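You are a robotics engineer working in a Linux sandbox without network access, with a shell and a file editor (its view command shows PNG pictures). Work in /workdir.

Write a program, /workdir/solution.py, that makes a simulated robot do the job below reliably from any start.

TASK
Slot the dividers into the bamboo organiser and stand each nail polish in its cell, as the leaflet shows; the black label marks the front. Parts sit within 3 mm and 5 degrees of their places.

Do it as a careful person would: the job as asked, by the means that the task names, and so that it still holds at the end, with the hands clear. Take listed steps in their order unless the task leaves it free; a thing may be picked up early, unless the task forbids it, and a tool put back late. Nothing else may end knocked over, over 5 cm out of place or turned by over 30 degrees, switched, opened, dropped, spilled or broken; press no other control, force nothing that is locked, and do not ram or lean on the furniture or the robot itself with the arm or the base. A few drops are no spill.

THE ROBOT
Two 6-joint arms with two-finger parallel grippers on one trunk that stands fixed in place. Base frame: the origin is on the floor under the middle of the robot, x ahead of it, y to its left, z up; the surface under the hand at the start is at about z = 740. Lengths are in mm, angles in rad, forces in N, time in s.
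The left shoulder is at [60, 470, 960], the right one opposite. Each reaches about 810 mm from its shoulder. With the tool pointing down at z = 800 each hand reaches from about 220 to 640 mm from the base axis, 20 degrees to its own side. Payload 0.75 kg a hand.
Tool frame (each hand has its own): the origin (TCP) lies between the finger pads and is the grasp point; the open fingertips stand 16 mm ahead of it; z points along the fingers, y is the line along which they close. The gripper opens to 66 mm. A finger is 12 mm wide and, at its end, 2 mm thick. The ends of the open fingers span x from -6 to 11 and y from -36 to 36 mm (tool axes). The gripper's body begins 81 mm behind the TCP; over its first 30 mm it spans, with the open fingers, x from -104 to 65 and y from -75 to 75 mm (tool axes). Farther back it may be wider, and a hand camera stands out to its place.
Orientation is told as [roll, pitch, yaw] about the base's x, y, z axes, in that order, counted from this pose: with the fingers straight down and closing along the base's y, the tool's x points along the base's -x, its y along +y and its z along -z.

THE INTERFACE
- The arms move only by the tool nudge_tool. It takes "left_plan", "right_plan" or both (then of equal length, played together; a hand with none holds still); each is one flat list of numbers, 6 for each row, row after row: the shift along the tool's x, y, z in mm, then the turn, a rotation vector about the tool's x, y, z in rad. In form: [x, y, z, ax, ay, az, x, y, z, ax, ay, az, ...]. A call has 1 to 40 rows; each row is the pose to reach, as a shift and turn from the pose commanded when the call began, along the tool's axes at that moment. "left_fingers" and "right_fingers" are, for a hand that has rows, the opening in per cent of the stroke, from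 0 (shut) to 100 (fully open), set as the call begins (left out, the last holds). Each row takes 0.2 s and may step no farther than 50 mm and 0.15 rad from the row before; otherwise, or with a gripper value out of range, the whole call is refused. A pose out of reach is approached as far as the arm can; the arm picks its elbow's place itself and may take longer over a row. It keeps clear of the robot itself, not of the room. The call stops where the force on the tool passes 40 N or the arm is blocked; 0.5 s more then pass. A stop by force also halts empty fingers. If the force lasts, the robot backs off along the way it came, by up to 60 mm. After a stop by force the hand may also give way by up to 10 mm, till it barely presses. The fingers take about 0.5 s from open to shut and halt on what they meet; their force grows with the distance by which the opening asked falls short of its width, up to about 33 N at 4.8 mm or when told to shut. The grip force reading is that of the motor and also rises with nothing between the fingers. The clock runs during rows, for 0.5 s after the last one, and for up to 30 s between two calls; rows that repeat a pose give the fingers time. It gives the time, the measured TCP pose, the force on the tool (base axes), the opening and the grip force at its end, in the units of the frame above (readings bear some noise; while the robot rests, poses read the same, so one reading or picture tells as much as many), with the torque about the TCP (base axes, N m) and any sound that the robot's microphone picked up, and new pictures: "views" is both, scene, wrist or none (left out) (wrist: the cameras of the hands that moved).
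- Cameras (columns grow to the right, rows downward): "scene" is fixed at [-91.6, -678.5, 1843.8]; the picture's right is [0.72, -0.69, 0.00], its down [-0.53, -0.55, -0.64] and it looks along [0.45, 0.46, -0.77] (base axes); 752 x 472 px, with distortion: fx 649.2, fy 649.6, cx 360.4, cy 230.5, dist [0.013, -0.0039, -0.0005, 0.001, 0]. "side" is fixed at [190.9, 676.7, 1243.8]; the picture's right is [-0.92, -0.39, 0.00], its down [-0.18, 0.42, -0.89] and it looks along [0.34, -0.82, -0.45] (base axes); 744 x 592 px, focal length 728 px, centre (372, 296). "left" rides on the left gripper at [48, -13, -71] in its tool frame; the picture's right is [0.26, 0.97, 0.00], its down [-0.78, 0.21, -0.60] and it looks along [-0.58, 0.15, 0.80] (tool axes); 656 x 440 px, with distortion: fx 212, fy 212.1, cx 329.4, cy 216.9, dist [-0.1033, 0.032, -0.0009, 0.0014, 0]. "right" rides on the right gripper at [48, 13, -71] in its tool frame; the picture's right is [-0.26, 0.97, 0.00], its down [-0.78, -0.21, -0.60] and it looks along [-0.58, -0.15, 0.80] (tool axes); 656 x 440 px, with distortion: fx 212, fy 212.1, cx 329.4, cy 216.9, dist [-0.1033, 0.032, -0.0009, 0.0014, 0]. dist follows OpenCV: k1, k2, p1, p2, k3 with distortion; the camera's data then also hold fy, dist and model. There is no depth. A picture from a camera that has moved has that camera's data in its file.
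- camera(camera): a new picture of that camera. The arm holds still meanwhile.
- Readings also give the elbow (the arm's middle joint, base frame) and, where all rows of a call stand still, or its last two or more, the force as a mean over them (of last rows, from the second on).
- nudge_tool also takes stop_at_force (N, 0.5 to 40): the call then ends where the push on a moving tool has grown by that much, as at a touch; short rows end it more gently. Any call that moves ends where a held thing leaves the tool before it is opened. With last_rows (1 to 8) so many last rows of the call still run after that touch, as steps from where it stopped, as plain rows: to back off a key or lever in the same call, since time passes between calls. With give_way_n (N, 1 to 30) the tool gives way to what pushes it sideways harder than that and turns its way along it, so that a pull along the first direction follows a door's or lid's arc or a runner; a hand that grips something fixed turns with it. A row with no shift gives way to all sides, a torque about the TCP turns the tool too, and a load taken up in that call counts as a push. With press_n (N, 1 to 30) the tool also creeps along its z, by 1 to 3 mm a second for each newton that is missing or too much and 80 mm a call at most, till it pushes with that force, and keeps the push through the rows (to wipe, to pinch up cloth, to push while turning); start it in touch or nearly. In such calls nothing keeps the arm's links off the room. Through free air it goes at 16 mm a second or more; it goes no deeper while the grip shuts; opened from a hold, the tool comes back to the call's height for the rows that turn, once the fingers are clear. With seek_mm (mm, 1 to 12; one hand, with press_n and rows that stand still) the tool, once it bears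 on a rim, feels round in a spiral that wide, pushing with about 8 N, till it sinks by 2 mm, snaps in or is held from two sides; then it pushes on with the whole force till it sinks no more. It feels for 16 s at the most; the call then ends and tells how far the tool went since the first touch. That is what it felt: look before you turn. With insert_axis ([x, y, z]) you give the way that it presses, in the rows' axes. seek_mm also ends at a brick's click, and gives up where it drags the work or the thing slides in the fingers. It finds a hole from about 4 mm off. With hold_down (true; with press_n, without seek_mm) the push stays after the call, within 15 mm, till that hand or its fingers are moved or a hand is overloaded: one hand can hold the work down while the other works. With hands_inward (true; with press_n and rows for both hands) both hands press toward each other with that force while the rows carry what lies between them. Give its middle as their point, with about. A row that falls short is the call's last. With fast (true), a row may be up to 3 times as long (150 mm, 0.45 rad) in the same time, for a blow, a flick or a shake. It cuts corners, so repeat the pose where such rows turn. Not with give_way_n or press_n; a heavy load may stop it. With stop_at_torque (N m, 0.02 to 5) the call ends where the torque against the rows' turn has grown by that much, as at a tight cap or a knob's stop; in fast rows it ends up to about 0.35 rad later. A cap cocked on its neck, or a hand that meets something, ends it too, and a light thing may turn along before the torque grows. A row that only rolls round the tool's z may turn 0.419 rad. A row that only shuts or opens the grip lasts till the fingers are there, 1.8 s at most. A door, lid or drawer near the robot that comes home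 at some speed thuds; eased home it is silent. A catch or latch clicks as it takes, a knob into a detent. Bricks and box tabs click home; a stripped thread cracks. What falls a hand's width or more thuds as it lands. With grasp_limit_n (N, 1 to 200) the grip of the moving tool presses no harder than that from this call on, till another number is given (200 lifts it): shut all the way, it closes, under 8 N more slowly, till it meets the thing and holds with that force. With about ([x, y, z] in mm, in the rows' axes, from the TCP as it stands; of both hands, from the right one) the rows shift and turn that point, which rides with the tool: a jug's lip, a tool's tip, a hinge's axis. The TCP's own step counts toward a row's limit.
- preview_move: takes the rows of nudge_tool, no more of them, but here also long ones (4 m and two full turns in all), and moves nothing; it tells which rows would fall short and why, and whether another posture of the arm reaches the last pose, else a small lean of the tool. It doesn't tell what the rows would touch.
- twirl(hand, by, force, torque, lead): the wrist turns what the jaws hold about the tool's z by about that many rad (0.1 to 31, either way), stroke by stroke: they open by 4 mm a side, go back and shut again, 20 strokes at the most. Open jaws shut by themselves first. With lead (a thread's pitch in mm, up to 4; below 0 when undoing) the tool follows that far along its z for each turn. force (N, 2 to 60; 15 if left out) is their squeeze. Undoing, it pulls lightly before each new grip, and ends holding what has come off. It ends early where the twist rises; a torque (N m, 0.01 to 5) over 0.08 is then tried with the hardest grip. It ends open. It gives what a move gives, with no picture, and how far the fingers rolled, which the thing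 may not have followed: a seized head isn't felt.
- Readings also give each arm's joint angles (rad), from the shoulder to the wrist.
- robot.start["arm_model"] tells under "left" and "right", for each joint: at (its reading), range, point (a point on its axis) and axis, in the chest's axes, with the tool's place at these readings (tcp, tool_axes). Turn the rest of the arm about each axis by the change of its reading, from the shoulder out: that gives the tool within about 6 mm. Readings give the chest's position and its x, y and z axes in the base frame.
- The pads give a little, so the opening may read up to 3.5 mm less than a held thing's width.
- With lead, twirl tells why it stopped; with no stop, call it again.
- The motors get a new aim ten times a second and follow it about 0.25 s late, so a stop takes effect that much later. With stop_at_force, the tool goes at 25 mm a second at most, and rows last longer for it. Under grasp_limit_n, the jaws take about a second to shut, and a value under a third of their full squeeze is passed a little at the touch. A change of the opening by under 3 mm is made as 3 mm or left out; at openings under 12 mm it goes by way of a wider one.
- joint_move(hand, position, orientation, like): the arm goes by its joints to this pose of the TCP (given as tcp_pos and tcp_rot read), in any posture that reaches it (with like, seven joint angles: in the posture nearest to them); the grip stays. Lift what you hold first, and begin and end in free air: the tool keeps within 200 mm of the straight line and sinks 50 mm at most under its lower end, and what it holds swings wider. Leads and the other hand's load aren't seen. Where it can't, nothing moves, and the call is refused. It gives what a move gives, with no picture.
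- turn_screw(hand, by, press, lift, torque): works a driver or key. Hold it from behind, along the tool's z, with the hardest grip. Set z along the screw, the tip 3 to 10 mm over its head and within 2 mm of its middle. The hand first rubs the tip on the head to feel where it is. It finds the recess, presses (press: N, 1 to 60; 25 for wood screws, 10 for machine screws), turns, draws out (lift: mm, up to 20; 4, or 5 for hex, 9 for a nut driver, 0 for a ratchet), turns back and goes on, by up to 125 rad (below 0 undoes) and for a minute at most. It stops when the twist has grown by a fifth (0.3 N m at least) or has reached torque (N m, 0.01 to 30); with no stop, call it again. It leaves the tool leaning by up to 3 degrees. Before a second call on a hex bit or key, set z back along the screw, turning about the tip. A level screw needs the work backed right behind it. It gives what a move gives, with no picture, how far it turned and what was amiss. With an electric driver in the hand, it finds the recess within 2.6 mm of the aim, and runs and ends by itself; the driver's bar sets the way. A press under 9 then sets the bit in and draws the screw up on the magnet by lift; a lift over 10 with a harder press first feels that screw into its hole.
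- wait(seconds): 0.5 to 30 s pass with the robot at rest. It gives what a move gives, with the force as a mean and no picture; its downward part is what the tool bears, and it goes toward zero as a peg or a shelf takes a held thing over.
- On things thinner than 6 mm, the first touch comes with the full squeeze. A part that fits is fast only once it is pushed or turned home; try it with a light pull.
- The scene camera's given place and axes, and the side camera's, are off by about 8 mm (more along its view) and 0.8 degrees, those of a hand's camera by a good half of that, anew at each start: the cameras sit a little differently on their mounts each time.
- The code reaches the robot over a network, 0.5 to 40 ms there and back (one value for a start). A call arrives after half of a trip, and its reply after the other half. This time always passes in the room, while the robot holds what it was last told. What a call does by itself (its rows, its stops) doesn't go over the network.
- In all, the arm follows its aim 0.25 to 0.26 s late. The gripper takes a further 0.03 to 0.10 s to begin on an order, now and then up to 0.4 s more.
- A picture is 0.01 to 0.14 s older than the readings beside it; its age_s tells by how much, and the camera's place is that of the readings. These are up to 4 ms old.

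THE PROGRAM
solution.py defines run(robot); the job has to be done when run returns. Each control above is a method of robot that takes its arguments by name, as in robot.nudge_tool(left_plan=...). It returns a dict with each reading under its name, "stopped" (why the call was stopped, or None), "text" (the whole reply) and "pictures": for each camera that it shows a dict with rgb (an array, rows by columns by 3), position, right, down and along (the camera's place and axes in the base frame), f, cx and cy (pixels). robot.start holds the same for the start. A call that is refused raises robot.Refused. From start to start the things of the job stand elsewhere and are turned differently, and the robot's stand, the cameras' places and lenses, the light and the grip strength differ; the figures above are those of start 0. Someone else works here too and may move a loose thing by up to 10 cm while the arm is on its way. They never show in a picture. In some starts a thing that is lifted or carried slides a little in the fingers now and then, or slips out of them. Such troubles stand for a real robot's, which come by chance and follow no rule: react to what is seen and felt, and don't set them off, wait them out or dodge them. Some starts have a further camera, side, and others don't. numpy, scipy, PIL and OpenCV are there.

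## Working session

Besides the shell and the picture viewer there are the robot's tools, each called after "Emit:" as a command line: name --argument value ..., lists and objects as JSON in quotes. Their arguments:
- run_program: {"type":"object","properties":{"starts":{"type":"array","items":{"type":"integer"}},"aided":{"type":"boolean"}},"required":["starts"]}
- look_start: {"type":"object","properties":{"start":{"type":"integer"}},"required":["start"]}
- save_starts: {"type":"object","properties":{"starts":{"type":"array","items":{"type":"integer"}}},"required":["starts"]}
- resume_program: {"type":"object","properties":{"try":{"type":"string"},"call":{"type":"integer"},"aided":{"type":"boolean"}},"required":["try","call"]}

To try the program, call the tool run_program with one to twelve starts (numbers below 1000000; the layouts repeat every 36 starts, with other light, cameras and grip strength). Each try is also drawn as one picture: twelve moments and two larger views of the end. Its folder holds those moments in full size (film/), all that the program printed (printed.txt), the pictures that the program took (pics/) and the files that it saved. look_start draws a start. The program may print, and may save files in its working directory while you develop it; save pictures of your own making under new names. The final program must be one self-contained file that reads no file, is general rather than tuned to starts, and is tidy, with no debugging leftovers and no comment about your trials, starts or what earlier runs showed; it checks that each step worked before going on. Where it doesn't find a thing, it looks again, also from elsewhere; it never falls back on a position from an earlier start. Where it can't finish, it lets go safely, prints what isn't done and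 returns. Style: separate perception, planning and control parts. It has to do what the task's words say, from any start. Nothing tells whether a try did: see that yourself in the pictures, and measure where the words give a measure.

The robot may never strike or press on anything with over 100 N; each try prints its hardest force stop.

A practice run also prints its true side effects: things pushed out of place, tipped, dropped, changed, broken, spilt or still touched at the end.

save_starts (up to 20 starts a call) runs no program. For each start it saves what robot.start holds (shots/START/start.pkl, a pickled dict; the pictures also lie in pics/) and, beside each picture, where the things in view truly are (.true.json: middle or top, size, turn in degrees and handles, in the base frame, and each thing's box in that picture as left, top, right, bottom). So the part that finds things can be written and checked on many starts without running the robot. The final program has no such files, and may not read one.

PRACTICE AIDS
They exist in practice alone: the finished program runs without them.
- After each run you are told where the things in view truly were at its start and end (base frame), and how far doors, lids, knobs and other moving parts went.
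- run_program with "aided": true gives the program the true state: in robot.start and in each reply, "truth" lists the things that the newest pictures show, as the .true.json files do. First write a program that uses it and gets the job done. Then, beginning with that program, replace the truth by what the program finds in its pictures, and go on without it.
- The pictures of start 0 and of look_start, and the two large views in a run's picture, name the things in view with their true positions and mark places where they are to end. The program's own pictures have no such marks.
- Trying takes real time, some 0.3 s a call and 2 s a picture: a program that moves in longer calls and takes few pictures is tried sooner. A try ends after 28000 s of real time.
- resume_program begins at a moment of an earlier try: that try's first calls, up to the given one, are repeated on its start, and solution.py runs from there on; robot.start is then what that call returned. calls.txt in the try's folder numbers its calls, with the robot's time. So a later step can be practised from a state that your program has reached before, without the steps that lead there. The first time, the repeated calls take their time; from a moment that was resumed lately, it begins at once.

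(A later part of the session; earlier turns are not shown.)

```bash
cd /workdir && ls runs | tail -5 && ls runs/024_start51 | head -80 && cat runs/024_start51/dbg.txt | tail -60
```

```text
023_start49
023_start51
023_start66
024_start47
024_start51
calls.txt
d004.jpg
d005.jpg
d007.jpg
d008.jpg
d010.jpg
d011.jpg
d013.jpg
d014.jpg
d016.jpg
d017.jpg
d019.jpg
d020.jpg
d027.jpg
d028.jpg
d030.jpg
d032.jpg
d044.jpg
d046.jpg
d048.jpg
d050.jpg
d052.jpg
d054.jpg
d056.jpg
d058.jpg
d060.jpg
d062.jpg
d064.jpg
d066.jpg
d068.jpg
d070.jpg
d072.jpg
d074.jpg
d076.jpg
d078.jpg
d080.jpg
d082.jpg
d084.jpg
d086.jpg
d088.jpg
d090.jpg
d092.jpg
d094.jpg
d096.jpg
d098.jpg
d100.jpg
d102.jpg
d104.jpg
d106.jpg
d108.jpg
d110.jpg
d112.jpg
d114.jpg
d116.jpg
d118.jpg
d120.jpg
d122.jpg
d124.jpg
d126.jpg
d128.jpg
d130.jpg
d132.jpg
d134.jpg
d136.jpg
d138.jpg
d140.jpg
d142.jpg
d144.jpg
d146.jpg
d148.jpg
d150.jpg
d152.jpg
d154.jpg
d156.jpg
d158.jpg
d160.jpg
d162.jpg
d164.jpg
d166.jpg
d168.jpg
      suspect [270. 324. 778.] z-axis [-0.03  0.1   0.99] x-axis [-0.95 -0.32  0.  ]
   [196] left : orgr 0.00/0 s-1.0 rack 0.92/792 s0.6 div2 0.03/150 s0.4 div2 0.00/0 s-1.0 div2 0.00/0 s-1.0 div2 0.00/0 s-1.0 
   [198] left : orgr 0.98/63 s0.7 rack 0.94/863 s0.7 div2 0.07/194 s0.7 div2 0.00/0 s-1.0 div2 0.00/0 s-1.0 div2 0.00/0 s-1.0 
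   [200] left : orgr 0.96/363 s0.7 rack 0.82/549 s0.4 div2 0.13/98 s0.2 div2 0.11/243 s0.9 div2 0.50/109 s4.0 div2 0.45/62 s2.1 
   [202] left : orgr 0.97/436 s0.5 rack 0.81/449 s0.3 div2 0.16/90 s0.1 div2 0.16/254 s2.0 div2 0.40/185 s3.7 div2 0.62/120 s2.3 | div2 true-est [ 50.5  15.2 -17.5] tilt 90
   [204] left : orgr 0.00/0 s-1.0 rack 0.92/385 s0.6 div2 0.33/45 s1.0 div2 0.10/102 s1.4 div2 0.00/0 s-1.0 div2 0.44/43 s2.7 div2 0.44/54 s2.1 
      suspect [314. 321. 776.] z-axis [ 0.13 -0.38  0.92] x-axis [-0.95 -0.33  0.  ]
   [206] left : orgr 0.84/250 s0.3 rack 0.81/495 s0.3 div2 0.25/97 s1.3 div2 0.14/51 s1.7 div2 0.68/181 s2.6 div2 0.84/171 s2.4 
   [208] left : orgr 0.96/171 s0.2 rack 0.84/282 s0.3 div2 0.28/156 s2.3 div2 0.09/55 s0.5 div2 0.00/0 s-1.0 div2 0.38/196 s2.9 div2 0.41/188 s3.8 
   [210] left : orgr 0.96/323 s0.3 rack 0.86/317 s0.2 div2 0.12/91 s0.9 div2 0.00/0 s-1.0 div2 0.66/183 s2.6 div2 0.75/177 s2.8 
      suspect [306. 338. 778.] z-axis [-0.07  0.19  0.98] x-axis [-0.94 -0.35 -0.  ]
[210] TROUBLE long divider 2 is not to be found
[210] t=378 seek divider 2
   [212] left : orgr 0.86/260 s0.2 rack 0.83/517 s0.2 div2 0.14/100 s2.0 div2 0.12/60 s2.4 
   [214] left : orgr 0.98/180 s0.5 rack 0.85/300 s0.5 div2 0.07/57 s0.1 div2 0.00/0 s-1.0 
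   [216] left : orgr 0.98/336 s0.3 rack 0.82/321 s0.1 div2 0.14/97 s0.8 div2 0.00/0 s-1.0 
      suspect [308. 337. 779.] z-axis [-0.03  0.09  1.  ] x-axis [-0.95 -0.32  0.  ]
   [218] left : orgr 0.88/245 s0.1 rack 0.81/513 s0.4 div2 0.20/96 s1.2 div2 0.21/56 s0.6 div2 0.48/255 s2.6 div2 0.75/175 s2.9 
   [220] left : orgr 0.97/170 s0.4 rack 0.84/294 s0.2 div2 0.26/141 s3.2 div2 0.09/56 s0.4 div2 0.00/0 s-1.0 div2 0.27/186 s2.5 div2 0.36/119 s2.1 
   [222] left : orgr 0.97/317 s0.4 rack 0.82/316 s0.5 div2 0.12/94 s0.5 div2 0.00/0 s-1.0 div2 0.55/199 s4.4 div2 0.51/131 s2.5 
      suspect [307. 339. 778.] z-axis [-0.08  0.2   0.98] x-axis [-0.94 -0.35 -0.  ]
   [224] left : orgr 0.00/0 s-1.0 rack 0.91/790 s0.7 div2 0.03/149 s0.4 div2 0.00/0 s-1.0 div2 0.44/54 s2.5 div2 0.39/38 s0.8 
   [226] left : orgr 0.98/62 s0.6 rack 0.94/858 s0.5 div2 0.07/193 s1.0 div2 0.00/0 s-1.0 div2 0.00/0 s-1.0 div2 0.00/0 s-1.0 
   [228] left : orgr 0.96/361 s0.6 rack 0.83/549 s0.4 div2 0.14/107 s0.9 div2 0.14/244 s0.7 div2 0.42/147 s4.1 div2 0.37/92 s2.2 
   [230] left : orgr 0.98/434 s0.5 rack 0.80/446 s0.2 div2 0.16/90 s0.4 div2 0.17/236 s2.1 div2 0.39/200 s3.1 div2 0.54/134 s2.0 
   [232] left : orgr 0.00/0 s-1.0 rack 0.94/391 s0.7 div2 0.08/119 s0.1 div2 0.00/0 s-1.0 div2 0.29/96 s1.6 div2 0.53/73 s1.5 
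      suspect [319. 321. 776.] z-axis [ 0.14 -0.37  0.92] x-axis [ 0.94  0.34 -0.01]
   [234] left : orgr 0.85/260 s0.4 rack 0.83/505 s0.4 div2 0.21/103 s2.1 div2 0.17/64 s2.0 div2 0.68/180 s2.7 div2 0.83/173 s2.2 
   [236] left : orgr 0.97/180 s0.5 rack 0.84/296 s0.4 div2 0.32/158 s2.6 div2 0.07/57 s0.1 div2 0.00/0 s-1.0 div2 0.44/199 s2.7 div2 0.46/193 s3.7 
   [238] left : orgr 0.95/329 s0.5 rack 0.87/320 s0.3 div2 0.18/98 s0.9 div2 0.00/0 s-1.0 div2 0.67/184 s1.9 div2 0.77/178 s2.6 
      suspect [308. 335. 779.] z-axis [-0.04  0.11  0.99] x-axis [-0.94 -0.35  0.  ]
[238] TROUBLE long divider 2 is not to be found
[238] t=426 seek divider 2
Traceback (most recent call last):
  File "solution.py", line 2359, in run
    try: _run(_Robot(robot))
         ~~~~^^^^^^^^^^^^^^^
  File "solution.py", line 2227, in run
    job.do()
    ~~~~~~^^
  File "solution.py", line 2213, in do
    self.put_all(self.fit_divider, list(SLOTS))
    ~~~~~~~~~~~~^^^^^^^^^^^^^^^^^^^^^^^^^^^^^^^
  File "solution.py", line 2341, in _pa2
    if names: return _pa(self,step,names,home if 'only' not in _OPT else None)
                     ~~~^^^^^^^^^^^^^^^^^^^^^^^^^^^^^^^^^^^^^^^^^^^^^^^^^^^^^^
  File "solution.py", line 2197, in put_all
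    self.attempt(step, name)
    ~~~~~~~~~~~~^^^^^^^^^^^^
  File "solution.py", line 2187, in attempt
    return step(*arguments)
  File "solution.py", line 2095, in fit_divider
    self.seek(name)
    ~~~~~~~~~^^^^^^
  File "solution.py", line 2350, in g
    if _S[name]>_OPT.get(name,99): raise SystemError('dev stop')
                                   ^^^^^^^^^^^^^^^^^^^^^^^^^^^^^
SystemError: dev stop

calls 238 looks 114 real 348 cpu 64
```

```bash
cd /workdir && wc -l src/* dev/hooks.py && cat src/00_head.py src/10_geometry.py src/20_models.py src/30_vision.py
```

```text
     7 src/00_head.py
   211 src/10_geometry.py
   239 src/20_models.py
   302 src/30_vision.py
   103 src/40_estimate.py
   238 src/50_scene.py
   240 src/60_planning.py
   138 src/65_places.py
   200 src/70_control.py
   229 src/80_worker.py
   308 src/90_job.py
   128 dev/hooks.py
  2343 total
"""Slots seven dividers into a bamboo organiser and stands seven nail polishes in their cells.

The hands' cameras find the organiser, the rack of dividers and the bottles. Edge models of these are fitted to
the pictures, and one Kalman filter turns the fits into the parts' poses and the soft arms' true poses. Both hands
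slide the organiser within easy reach, the left hand puts the dividers in, the right hand the bottles, and both
slide it back. Each step is checked in pictures and tried again if it fails; dropped parts are looked for.
"""
import collections
import itertools

import cv2
import numpy as np
from scipy.sparse import coo_matrix
from scipy.sparse.csgraph import dijkstra
from scipy.spatial import cKDTree
from scipy.spatial.transform import Rotation

# --------------------------------------------------------------------------------------------------
# Geometry: poses are 4 x 4 matrices, twists are [shift, rotation vector], lengths are in mm.
# --------------------------------------------------------------------------------------------------

X, Y, Z = np.eye(3)
DOWNWARD, HALF_TURN = np.diag([-1.0, 1.0, -1.0]), np.diag([-1.0, -1.0, 1.0, 1.0])


def unit(vectors):
    vectors = np.asarray(vectors, float)
    return vectors / np.maximum(np.linalg.norm(vectors, axis=-1, keepdims=True), 1e-9)


def wrap(angle):
    return (angle + np.pi) % (2 * np.pi) - np.pi


def skew(v):
    return np.array([[0, -v[2], v[1]], [v[2], 0, -v[0]], [-v[1], v[0], 0.0]])


def turn(axis, angle):
    k = skew(axis)
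    return np.eye(3) + np.sin(angle) * k + (1 - np.cos(angle)) * k @ k


def pose(position=(0, 0, 0), rotation=None):
    result = np.eye(4)
    result[:3, 3] = position
    if rotation is not None:
        result[:3, :3] = rotation
    return result


def flat_pose(x, y, z, yaw):
    return pose((x, y, z), turn(Z, yaw))


def yaw_of(place):
    return np.arctan2(place[1, 0], place[0, 0])


def inverse(place):
    return pose(-place[:3, :3].T @ place[:3, 3], place[:3, :3].T)


def apply(place, points):
    return np.asarray(points, float) @ place[:3, :3].T + place[:3, 3]


def shifted(place, shift):
    return pose(place[:3, 3] + shift, place[:3, :3])


def twist_pose(twist):
    return pose(twist[:3], turn(unit(twist[3:]), np.linalg.norm(twist[3:])))


def pose_twist(place):
    return np.r_[place[:3, 3], Rotation.from_matrix(place[:3, :3]).as_rotvec()]


def gap(start, end):
    """The shift and the turn from one pose to another, along the axes of their common frame."""
    return np.r_[end[:3, 3] - start[:3, 3], Rotation.from_matrix(end[:3, :3] @ start[:3, :3].T).as_rotvec()]


def distance(start, end, lever=200.0):
    """How far apart two poses are, a turn counting as the way it makes at the end of a lever."""
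    return np.linalg.norm(gap(start, end) * np.repeat([1, lever], 3))


def blend(start, end, part):
    step = gap(start, end) * part
    return pose(start[:3, 3] + step[:3], twist_pose(step)[:3, :3] @ start[:3, :3])


def turn_about(point, axis, angle):
    rotation = turn(axis, angle)
    return pose(point - rotation @ point, rotation)


def nearest_half_turn(place, reference):
    """The pose, or the same turned by half a turn about its z, whichever is nearer to the reference."""
    return place if place[:3, 0] @ reference[:3, 0] >= 0 else place @ HALF_TURN


def rectangle(place, half):
    return apply(place, [(x * half[0], y * half[1], 0) for x, y in ((1, 1), (-1, 1), (-1, -1), (1, -1))])[:, :2]


def lattice(low, high, spacing):
    """Points that fill a box."""
    size = np.subtract(high, low)
    counts = np.maximum(np.rint(size / spacing), 1).astype(int)
    return low + (np.indices(counts).reshape(3, -1).T + 0.5) / counts * size


def adjoint(place):
    rotation = place[:3, :3]
    return np.block([[rotation, skew(place[:3, 3]) @ rotation], [np.zeros((3, 3)), rotation]])


def spread(shift, degrees):
    """The covariance of a twist with these standard deviations."""
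    return np.diag(np.r_[np.broadcast_to(shift, 3), np.radians(np.broadcast_to(degrees, 3))] ** 2)


def tool_pose(position, yaw, tilt=0.0):
    """The tool pointing down, its tip swung by tilt toward the heading yaw."""
    return pose(position, turn(Z, yaw) @ DOWNWARD @ turn(Y, -tilt))


class Chain:
    """The kinematics of one arm."""

    JOINTS = [0, 1, 3, 4, 5, 6]
    LEVER = np.r_[1, 1, 1, 200, 200, 200]
    MARGIN = np.array([0.1, 0.035, 0.3, 0.1, 0.06, 0.1])

    def __init__(self, model, chest):
        self.zero = np.array(model["at"])[self.JOINTS]
        self.low, self.high = np.array(model["range"])[self.JOINTS].T
        self.points = apply(chest, np.array(model["point"])[self.JOINTS])
        self.axes = unit(np.array(model["axis"])[self.JOINTS] @ chest[:3, :3].T)
        self.home = chest @ pose(model["tcp"], Rotation.from_matrix(np.array(model["tool_axes"]).T).as_matrix())
        self.shoulder = self.points[1]
        self.wrist = apply(inverse(self.home), self.points[4])
        upper_arm = turn(self.axes[1], self.high[1] - 0.08 - self.zero[1]) @ (self.points[2] - self.shoulder)
        self.lowest_elbow = np.array([np.hypot(*upper_arm[:2]), upper_arm[2]])
        self.forearm = np.linalg.norm(self.points[4] - self.points[2])

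    def forward(self, angles):
        """The tool's pose, and the joints' twists in the base frame as columns."""
        place, twists = np.eye(4), np.zeros((6, 6))
        for i, (axis, point, angle) in enumerate(zip(self.axes, self.points, angles - self.zero)):
            twists[3:, i] = place[:3, :3] @ axis
            twists[:3, i] = skew(apply(place, point)) @ twists[3:, i]
            place = place @ turn_about(point, axis, angle)
        return place @ self.home, twists

    def refine(self, angles, position):
        """Coarse joint readings, changed as little as brings the tool to a finely read position."""
        place, twists = self.forward(angles)
        return angles + np.linalg.pinv((adjoint(pose(-place[:3, 3])) @ twists)[:3]) @ (position - place[:3, 3])

    def solve(self, goal, angles):
        """The joint angles near the given ones that reach the goal, or None."""
        angles = np.array(angles, float)
        for _ in range(40):
            place, twists = self.forward(angles)
            error = gap(place, goal) * self.LEVER
            if np.abs(error).max() < 0.01:
                inside = (angles > self.low + self.MARGIN).all() and (angles < self.high - self.MARGIN).all()
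                return angles if inside else None
            jacobian = adjoint(pose(-place[:3, 3])) @ twists * self.LEVER[:, None]
            step = np.linalg.solve(jacobian.T @ jacobian + np.eye(6), jacobian.T @ error)
            angles += step * min(1.0, 0.35 / np.abs(step).max())
        return None

    def posture(self, goal):
        """Elbow-up joint angles for the goal, or None."""
        offset = apply(goal, self.wrist) - self.shoulder
        zero_heading = np.arctan2(*np.cross(self.axes[1], Z)[1::-1])
        for flip in (0, np.pi):
            waist = wrap(self.zero[0] + (np.arctan2(offset[1], offset[0]) - zero_heading + flip) * self.axes[0][2])
            seed = np.array([waist, 0.0, 1.3, 0.0, 1.3, 0.0])
            place = self.forward(seed)[0]
            if (place[:3, 3] - self.shoulder)[:2] @ offset[:2] > 0:
                seed[5] = yaw_of(inverse(place) @ goal)
                return self.solve(goal, seed)
        return None

    def is_easy(self, goal):
        """Whether the goal is reached with the wrist well bent and not rolled far."""
        angles = self.posture(goal)
        return angles is not None and angles[4] > 0.25 and abs(angles[3]) < 1.4 and abs(angles[5]) < 2.8

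    def line(self, start, end, step):
        """Poses on a straight line, closer at its ends. Where turning evenly would wring the wrist, they turn as the joints do."""
        def parts(length):
            return (1 - np.cos(np.linspace(0, np.pi, int(1.5 * length / step) + 3)[1:])) / 2

        poses = [blend(start, end, part) for part in parts(distance(start, end))]
        first, last = self.posture(start), self.posture(end)
        swing = 0 if first is None or last is None else np.abs(last - first).max()
        if swing < 1.2 or all(map(self.is_easy, poses)) and np.abs(np.diff([first, *map(self.posture, poses)], axis=0)).max() < 0.5:
            return poses
        return [pose(blend(start, end, part)[:3, 3], self.forward(first + (last - first) * part)[0][:3, :3])
                for part in parts(max(distance(start, end), 200 * swing))]

    def excess(self, radius, height):
        """How far a wrist so far out from the shoulder and over it is beyond what elbow and shoulder allow."""
        by_elbow = np.hypot(radius, height) - 0.989 * (np.linalg.norm(self.lowest_elbow) + self.forearm)
        by_shoulder = np.hypot(np.maximum(radius - self.lowest_elbow[0], 0), np.minimum(height - self.lowest_elbow[1], 0))
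        return np.maximum(by_elbow, by_shoulder - self.forearm)

    def overreach(self, tools):
        """How far these poses of the tool are beyond reach; below zero within it."""
        wrist = tools[..., :3, :3] @ self.wrist + tools[..., :3, 3] - self.shoulder
        return self.excess(np.linalg.norm(wrist[..., :2], axis=-1), wrist[..., 2])
# --------------------------------------------------------------------------------------------------
# Models: the parts, the hand and the leaflet's plan.
# The organiser's frame lies on the table under its middle, with x from the label to the back.
# A divider's frame is the middle of its top edge, with x along it. A bottle's is its foot.
# --------------------------------------------------------------------------------------------------

TABLE, TRAY_FLOOR = 740.0, 5.0
ORGANISER_HALF = np.array([111.5, 137.0])
WALL, RIB, RIM, FLOOR, PITCH = 8.0, 4.0, 46.0, 6.0, 51.0
DIVIDER_HALF = {"long": 128.5, "short": 103.0}
DIVIDER_HEIGHT, DIVIDER_THICKNESS, NOTCH, NOTCH_MOUTH = 40.0, 5.0, 5.7, 8.0
DIVIDER_KINDS = {f"divider {i + 1}": kind for i, kind in enumerate(["short", "long"] * 3 + ["short"])}
RACK_HALF = np.array([140.0, 120.0])
RACK_PLACES = {name: pose((0, (i - 3) * 33, TRAY_FLOOR + DIVIDER_HEIGHT)) for i, name in enumerate(DIVIDER_KINDS)}
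RACK_POSTS = np.array([(x, place[1, 3] + y, 18) for place in RACK_PLACES.values() for x in (-58, -46, 46, 58) for y in (-6, 6)])
BODY_RADIUS, CAP_RADIUS, CAP_MIDDLE, BOTTLE_HEIGHT = 18.0, 9.0, 60.0, 78.0
BOTTLE_PROFILE = np.array([(0, 0.3), (17.9, 0.3), (17.9, 33.5), (16.7, 36.3), (9.7, 42), (8.4, 77.8), (0, 77.9)])
FULL_OPENING, PAD_MIDDLE = 66.0, np.array([3.0, 0, 8])

# The leaflet: long dividers first, then the short ones, then the bottles.
SLOTS = dict(zip(sorted(DIVIDER_KINDS, key=DIVIDER_KINDS.get),
                 [flat_pose(x * PITCH, 0, RIM, -np.pi / 2) for x in (1, 0, -1)]
                 + [flat_pose(0, y * PITCH, RIM, 0) for y in (1.5, 0.5, -0.5, -1.5)]))
CELLS = {colour: pose((x * PITCH, y * PITCH, FLOOR)) for colour, x, y in (
    ("red", 1.5, 2), ("orange", 1.5, 1), ("yellow", 1.5, 0), ("green", 1.5, -1), ("blue", 1.5, -2),
    ("pink", -0.5, 1), ("purple", -0.5, -1))}
PARTS = {**SLOTS, **CELLS}

# Hue, its tolerance (degrees) and the least saturation.
TINTS = {"red": (2, 10, 0.5), "orange": (21, 9, 0.52), "yellow": (49, 10, 0.5), "green": (128, 28, 0.3),
         "blue": (218, 18, 0.42), "purple": (273, 22, 0.3), "pink": (336, 14, 0.15), "bamboo": (38, 22, 0.22)}

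# Kinds of edge: of a lit top face, against what lies behind, of a notch, of wood on the lining, of a finger, of a bottle.
TOP, OUTLINE, CUT, BORDER, DARK, PAINT = range(6)


def title(name):
    return f"the {name} bottle" if name in CELLS else f"{DIVIDER_KINDS[name]} {name}" if name in SLOTS else f"the {name}"


def middle_of(name):
    return Z * (BOTTLE_HEIGHT if name in CELLS else -DIVIDER_HEIGHT) / 2


class Shape:
    """Boxes that hide what lies behind them, and points on the edges that a picture shows."""

    def __init__(self):
        self.boxes, self.rows = np.zeros((0, 2, 3)), np.zeros((0, 13))

    def box(self, corner, opposite):
        self.boxes = np.concatenate([self.boxes, np.sort([corner, opposite], axis=0)[None]])

    def edge(self, start, end, face, outward, kind):
        """Points 1 mm apart on the edge where a face with this normal ends toward outward."""
        start, end = np.array(start, float), np.array(end, float)
        count = max(1, int(np.linalg.norm(end - start) - 1))
        along = unit(end - start)
        points = (start + end) / 2 + along * (np.arange(count) - (count - 1) / 2)[:, None]
        self.rows = np.vstack([self.rows, np.c_[points, np.tile(np.r_[along, face, outward, kind], (count, 1))]])

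    def edges(self, eye):
        """The rows of the edge points that are turned toward the eye."""
        to_eye, kind = unit(eye - self.rows[:, :3]), self.rows[:, 12]
        facing, outer_facing = (to_eye * self.rows[:, 6:9]).sum(1), (to_eye * self.rows[:, 9:12]).sum(1)
        return self.rows[(facing > np.where(kind == CUT, 0.2, 0.03)) & ((kind != OUTLINE) | (outer_facing < 0.02)) | (kind == DARK)]

    def surface(self):
        """Points on the shape that a hand has to keep clear of."""
        return self.rows[::4, :3]

    def filling(self, spacing):
        return np.vstack([lattice(low, high, spacing) for low, high in self.boxes])

    def hides(self, eye, points):
        ray = points - eye
        ray[np.abs(ray) < 1e-9] = 1e-9
        crossings = (self.boxes[None] - eye) / ray[:, None, None, :]
        enter, leave = crossings.min(2).max(2), crossings.max(2).min(2)
        return ((enter < leave) & (enter < 1) & (leave > 0)).any(1)


class BottleShape(Shape):
    """A solid of revolution, whose outline depends on where it is seen from."""

    def __init__(self, colour):
        super().__init__()
        self.colour = colour

    @staticmethod
    def radius(height):
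        return np.interp(height, *BOTTLE_PROFILE[1:-1].T[::-1], 0, 0)

    def edges(self, eye):
        outline, rings = Shape(), []
        bearing, distance = np.arctan2(eye[1], eye[0]), np.hypot(eye[0], eye[1])
        normals = unit(np.diff(BOTTLE_PROFILE, axis=0)[:, ::-1] * (1, -1))
        for start, end, (out, up) in zip(BOTTLE_PROFILE[1:-2], BOTTLE_PROFILE[2:-1], normals[1:-1]):
            cosine = (start[0] * out + (start[1] - eye[2]) * up) / (out * distance + 1e-9)
            for side in (-1, 1) if abs(cosine) < 0.95 else ():
                radial = turn(Z, bearing + side * np.arccos(cosine)) @ X
                outline.edge(radial * start[0] + Z * start[1], radial * end[0] + Z * end[1], 0 * Z, radial * out + Z * up, PAINT)
        for (radius, height), below, above in zip(BOTTLE_PROFILE[1:-1], normals, normals[1:]):
< truncated lines 335-515 >
...ilate(mask, np.ones((2 * margin + 1,) * 2, np.uint8)) > 0] = 0

    def colour_cast(self):
        """The colour in which the camera shows the grey fingers."""
        fingers = self.rgb[cv2.erode(1 - self.free, np.ones((25, 25), np.uint8)) > 0]
        logs = np.log(np.vstack([fingers[fingers.min(1) > 20], np.ones(3)]))
        return np.exp(np.median(logs - logs.mean(1, keepdims=True), axis=0))


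def likeness(rgb, tint):
    """How well the colours of an image match a named tint, from 0 to 1."""
    hue, tolerance, least = TINTS[tint]
    hsv = cv2.cvtColor(rgb.astype(np.float32) / 255, cv2.COLOR_RGB2HSV)
    off = np.degrees(wrap(np.radians(hsv[..., 0] - hue))) / tolerance
    return (np.exp(-off ** 4) * np.clip((hsv[..., 1] - least) / 0.12 + 0.8, 0, 1)
            * np.clip(hsv[..., 2] / 0.06 - 1.5, 0, 1)).astype(np.float32)


class EdgeScan:
    """The visible edge points of a shape at a pose, and what the picture shows across each of them."""

    STEP = 0.5

    def __init__(self, view, shape, place, others, reach, spacing=3.0):
        eye = inverse(place)[:3, 3]
        rows, tangent = self._visible(view, shape, place, others, spacing)
        self.count = len(rows)
        if not self.count:
            return
        points = apply(place, rows[:, :3])
        self.pixels = view.project(points)
        normal = tangent[:, ::-1] * (1, -1)
        inward = view.project(apply(place, rows[:, :3] - 0.2 * rows[:, 9:12])) - self.pixels
        normal *= np.where((normal * inward).sum(1) < 0, -1, 1)[:, None]
        slope = np.stack([((view.project(points + 0.01 * a) - self.pixels) * normal).sum(1) * 100 for a in (X, Y, Z)], 1)
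        self.jacobian = np.hstack([slope, np.cross(points, slope)])
        steps = int(reach / self.STEP) + 1
        self.offsets = np.arange(-steps, steps + 1) * self.STEP
        line = self.pixels[:, None] + normal[:, None] * (np.arange(-steps - 2, steps + 3) * self.STEP)[None, :, None]
        colour = sum(view.sample(line + tangent[:, None] * along) for along in (-1.2, 0, 1.2)) / 3
        if isinstance(shape, BottleShape):
            contrast = self._paint_contrast(colour, shape.colour)
        else:
            contrast = self._wood_contrast(colour, rows[:, 12:], (unit(eye - rows[:, :3]) * rows[:, 9:12]).sum(1) > 0.05)
        usable = view.is_free(line[:, 2:-2])
        self.response = np.where(usable, contrast ** 2 / (contrast ** 2 + 0.15 ** 2), 0.3)
        change = colour[:, 3:-1] - colour[:, 1:-3] + 0.5 * (colour[:, 4:] - colour[:, :-4])
        self.sharpness = np.linalg.norm(change, axis=2) * (contrast > 0.05) * usable

    @staticmethod
    def _visible(view, shape, place, others, spacing):
        eye = inverse(place)[:3, 3]
        rows = shape.edges(eye)
        points = apply(place, rows[:, :3])
        pixels = view.project(points)
        keep = (points[:, 2] > 8) & view.is_free(pixels)
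        rows, pixels = rows[keep], pixels[keep]
        tangent = view.project(apply(place, rows[:, :3] + 0.2 * rows[:, 3:6])) - pixels
        keep = np.diff(np.cumsum(np.linalg.norm(tangent, axis=1) * 5 / spacing).astype(int), prepend=-1) > 0
        rows, tangent = rows[keep], unit(tangent[keep])
        lifted = rows[:, :3] + 0.3 * rows[:, 6:9] + 0.3 * rows[:, 9:12] * (rows[:, 12:] != BORDER)
        keep = ~shape.hides(eye, lifted)
        for other, other_place in others:
            relative = inverse(other_place) @ place
            keep[keep] = ~other.hides(apply(relative, eye), apply(relative, lifted[keep]))
        return rows[keep], tangent[keep]

    @staticmethod
    def _wood_contrast(colour, kind, wood_beyond):
        """Top faces are lighter than what adjoins them, wood is warmer than all else, fingers are darker."""
        light = np.log(colour[..., :2].mean(2) + 20)
        warmth = np.log((colour[..., 0] + 20) / (colour[..., 2] + 20))
        lighter, warmer = light[:, 4:] - light[:, :-4], warmth[:, 4:] - warmth[:, :-4]
        lighter = (np.maximum(lighter * ((kind == TOP) * 1.0 - (kind == DARK)), 0)
                   + np.abs(lighter) * (0.5 * (kind == OUTLINE) + (kind == CUT)))
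        warmer = np.maximum(warmer, 0) * np.where((kind == TOP) & wood_beyond[:, None] | (kind == DARK), 0, 1.3)
        return np.hypot(lighter, warmer)

    @staticmethod
    def _paint_contrast(colour, tint):
        """Any change of colour counts, the more so where it leads inward to the bottle's own hue."""
        logs = np.log(colour + 20)
        step = logs[:, 4:] - logs[:, :-4]
        hue = np.cos(np.radians(TINTS[tint][0] - np.array([0, 120, 240]))) * np.sqrt(2 / 3)
        return 0.7 * np.linalg.norm(step - 0.5 * step.mean(2, keepdims=True), axis=2) + 1.6 * np.maximum(step @ hue, 0)

    def peaks(self):
        """The offset of the best edge on each line, and its strength."""
        s = self.sharpness
        is_peak = (s[:, 1:-1] >= s[:, :-2]) & (s[:, 1:-1] > s[:, 2:]) & (s[:, :-2] > 0) & (s[:, 2:] > 0)
        nearness = np.exp(-0.5 * (self.offsets[1:-1] / self.offsets[-1] * 1.5) ** 2)
        merit = is_peak * self.response[:, 1:-1] * s[:, 1:-1] ** 0.5 * nearness
        row, best = np.arange(self.count), merit.argmax(1) + 1
        before, at, after = s[row, best - 1], s[row, best], s[row, best + 1]
        found = merit[row, best - 1] > 0
        fine = np.where(found, 0.5 * (before - after) / np.minimum(before - 2 * at + after, -1e-6), 0)
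        return self.offsets[best] + fine * self.STEP, self.response[row, best] * found


class Fit:
    """A shape's pose in a picture. Its edges ask for a twist from there with matrix @ twist = target."""

    def __init__(self, view, shape, guess, covariance, others):
        self.view, self.shape, self.others = view, shape, others
        self.pose, self.share, self.count, self.in_view = guess, 0.0, 0, 0
        scale = np.r_[1, 1, 1, 150, 150, 150]
        values, vectors = np.linalg.eigh(covariance * np.outer(scale, scale))
        basis = vectors * np.sqrt(np.maximum(values, 1e-6)) / scale[:, None]
        random = np.random.default_rng(0)
        for part in (1.0, 0.4, 0.15):
            if not self._search(basis * part, random):
                break
        self._refine(basis, np.linalg.solve(basis, pose_twist(self.pose @ inverse(guess))))

    def _search(self, basis, random):
        """Moves to the pose within the prior whose edges respond best; tells whether the prior was wide."""
        probe = EdgeScan(self.view, self.shape, self.pose, self.others, 1, 6.0)
        if probe.count < 4:
            return False
        reach = float(np.clip(2.5 * np.percentile(np.linalg.norm(probe.jacobian @ basis, axis=1), 80), 3, 70))
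        scan = EdgeScan(self.view, self.shape, self.pose, self.others, reach, 5.0 if probe.count > 40 else 2.5)
        if scan.count < 4:
            return False
        effect = scan.jacobian @ basis
        middle, rows = len(scan.offsets) // 2, np.arange(scan.count)
        curvature, axes = np.linalg.eigh(effect.T @ effect / scan.count)
        cloud, blur = random.standard_normal((1500, 6)), reach / 7
        while True:
            smooth = cv2.dilate(scan.response.astype(np.float32), np.ones((1, 2 * int(blur) + 1), np.uint8))
            smooth = cv2.GaussianBlur(smooth, (0, 1), max(blur / scan.STEP * 0.7, 0.5))
            smooth[:, [0, -1]] = 0.1
            for _ in range(2):
                columns = np.clip(np.rint(cloud @ effect.T / scan.STEP).astype(int) + middle, 0, 2 * middle)
                best = cloud[np.argsort(0.003 * (cloud ** 2).sum(1) - smooth[rows, columns].mean(1))[:60]]
                scatter = axes / np.sqrt(np.maximum(curvature, 0) / (0.5 * blur) ** 2 + 6)
                cloud = np.vstack([best, np.repeat(best, 9, 0) + random.standard_normal((540, 6)) @ scatter.T])
            if blur < 1:
                self.pose = twist_pose(basis @ best[0]) @ self.pose
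                return reach > 8
            blur *= 0.65

    def _refine(self, basis, moved):
        for reach, tolerance in ((4, 2.0), (3, 1.2), (2, 0.8), (2, 0.6)):
            scan = EdgeScan(self.view, self.shape, self.pose, self.others, reach)
            if scan.count < 8:
                return
            offset, strength = scan.peaks()
            effect, step = scan.jacobian @ basis, np.zeros(6)
            for _ in range(4):
                weight = strength / (1 + ((offset - effect @ step) / tolerance) ** 2) ** 2
                step = np.linalg.solve(effect.T @ (effect * weight[:, None]) + np.eye(6), effect.T @ (weight * offset) - moved)
            moved = moved + step
            self.pose = twist_pose(basis @ step) @ self.pose
        residual = offset - effect @ step
        self.pixels, self.good = scan.pixels, (strength > 0.3) & (np.abs(residual) < 1.0)
        self.in_view, self.count, self.share = scan.count, int(self.good.sum()), float(self.good.mean())
        self.surprise = float(np.linalg.norm(moved))
        if isinstance(self.shape, BottleShape):
            self.share *= min(1.0, self._fill() / 0.3)
        orthogonal, self.matrix = np.linalg.qr(scan.jacobian * np.sqrt(weight)[:, None])
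        self.target = orthogonal.T @ (residual * np.sqrt(weight))

    def _fill(self):
        """How much of what lies just inside a bottle's outline has its colour."""
        axis = self.view.project(apply(self.pose, np.outer([20, 30, 50, 60, 70], Z)))
        nearest = axis[np.linalg.norm(self.pixels[:, None] - axis, axis=2).argmin(1)]
        inside = np.stack([self.pixels + (nearest - self.pixels) * part for part in (0.25, 0.5)])
        return likeness(self.view.sample(inside), self.shape.colour).mean()


def table_grid(height, cell):
    x, y = np.meshgrid(np.arange(150, 860, cell), np.arange(-720, 720, cell), indexing="ij")
    return np.stack([x, y, np.full(x.shape, height)], -1).astype(float)


def propose_wood(view, shape, count=6, cell=5.0):
    """Poses on the table where the picture's bamboo-coloured patches resemble the shape, best first."""
    grid = table_grid(TABLE + shape.boxes[..., 2].mean() + 8, cell)
    pixels = view.project(apply(inverse(view.place), grid))
    wood = np.where(view.is_free(pixels), view.sample(pixels, likeness(view.rgb, "bamboo")), 0.35).astype(np.float32)
    offsets = np.stack(np.meshgrid(*[np.arange(-44, 45) * cell] * 2, indexing="ij"), -1)
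    yaws, scores = np.radians(np.arange(-90, 90, 7.5)), []
    for yaw in yaws:
        local = (offsets @ turn(Z, yaw)[:2, :2])[:, :, None]
        outside = np.maximum(np.maximum(shape.boxes[:, 0, :2] - local, local - shape.boxes[:, 1, :2]), 0)
        distance = np.linalg.norm(outside, axis=-1).min(-1)
        on, off = distance < 7, (distance > 28) & (distance < 60)
        scores.append(cv2.filter2D(wood, -1, (on / on.sum() - off / off.sum()).astype(np.float32)))
    scores, found = np.array(scores), []
    for _ in range(count):
        k, i, j = np.unravel_index(scores.argmax(), scores.shape)
        if scores[k, i, j] < 0.15:
            break
        found.append(flat_pose(*grid[i, j, :2], TABLE, yaws[k]))
        scores[np.arange(k - 2, k + 3) % len(yaws), max(i - 4, 0):i + 5, max(j - 4, 0):j + 5] = -1
    return found


def propose_bottles(view, colour, count=3, cell=4.0):
    """Poses of a standing bottle whose outline this colour fills, and some behind them, as glare may hide its cap."""
    feet = table_grid(TABLE + TRAY_FLOOR, cell)
    toward = unit(view.place[:3, 3] - feet)
    across = unit(np.cross(Z, toward))
    upward = np.cross(toward, across)
    top, foot = Z * BOTTLE_HEIGHT + upward * CAP_RADIUS * toward[..., 2:], -upward * BODY_RADIUS * toward[..., 2:]
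    inside = [Z * z + across * s for z, s in ((32, -12), (32, 12), (24, 0), (42, 0), (56, 0), (68, 0))]
    inside += [top - upward * 3, top - upward * 7]
    outside = [Z * z + across * s for z, s in ((20, -25), (20, 25), (50, -22), (50, 22), (72, -17), (72, 17))]
    outside += [top + upward * 10, foot - upward * 4, foot - upward * 10]
    image = likeness(view.rgb, colour) * view.free
    filled, spilt = (np.mean([view.sample(view.project(apply(inverse(view.place), feet + offset)), image) for offset in offsets], axis=0)
                     for offsets in (inside, outside))
    scores, found = cv2.GaussianBlur(filled - spilt, (0, 0), 0.8), []
    for _ in range(count):
        i, j = np.unravel_index(scores.argmax(), scores.shape)
        if scores[i, j] < 0.35:
            break
        found += [pose(feet[i, j] + np.cross(Z, across[i, j]) * behind) for behind in (0, 10, 20)]
        scores[max(i - 5, 0):i + 6, max(j - 5, 0):j + 6] = -1
    return found


def unexplained(view, tint, known):
    """An image that is 1 where the tint shows, -1 where it does not, and 0 on the fingers and on these known points."""
    pixels = view.project(apply(inverse(view.place), known))
    covered = np.zeros_like(view.free)
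    covered[tuple(np.rint(pixels[view.is_free(pixels)]).astype(int).T[::-1])] = 1
    return (2 * likeness(view.rgb, tint) - 1) * view.free * (1 - cv2.dilate(covered, np.ones((7, 7), np.uint8)))


def propose_dropped(views, shape, tint, known, near):
    """The pose near a point, however tilted, in which a shape covers most of what is unexplained in all the views; or None."""
    images, random = [unexplained(view, tint, known) for view in views], np.random.default_rng(0)

    def evidence(points, blur):
        return np.mean([view.sample(view.project(apply(inverse(view.place), points)), cv2.GaussianBlur(image, (0, 0), blur))
                        for view, image in zip(views, images)], axis=0)

    def remoteness(places):
        return np.minimum(np.linalg.norm((places - near)[..., :2], axis=-1) / 400, 0.7) ** 2

    points = shape.filling(5.0)
    lying = pose(points.mean(0), turn(Y, -np.pi / 2 * isinstance(shape, BottleShape)))
    points = apply(inverse(lying), random.permutation(points)[:90])
    grid = np.vstack([table_grid(TABLE + height, 6.0) for height in range(4, 70, 8)])
    scores = evidence(grid, 2.0) - remoteness(grid)
    places = random.choice(grid[scores >= scores.max() - 0.25], 6000)
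    angles = random.uniform(-np.pi, np.pi, places.shape) * (1, 0.08, 1) - np.outer(random.random(len(places)) < 0.2, Y) * np.pi / 2
    turns, reach = Rotation.from_euler("xyz", angles), np.abs(points[:, 0]).max()
    for size in np.geomspace(12, 0.8, 12):
        cloud = points @ turns.as_matrix().transpose(0, 2, 1) + places[:, None]
        sunk = np.maximum(TABLE + 1 - cloud[..., 2].min(1), 0)
        merits = evidence(cloud, max(size / 3, 1)).mean(1) - 0.02 * sunk - remoteness(places)
        best = np.repeat(np.argsort(-merits)[:100], 15)
        noise = random.standard_normal((len(best), 6)) * size * (np.arange(len(best)) % 15 > 0)[:, None]
        places = places[best] + turns[best].apply(noise[:, :3] * (reach / 80, 0.6, 0.6))
        turns = turns[best] * Rotation.from_rotvec(noise[:, 3:] / (25, reach, reach))
    return pose(places[0], turns[0].as_matrix()) @ inverse(lying) if merits.max() > 0 else None
```

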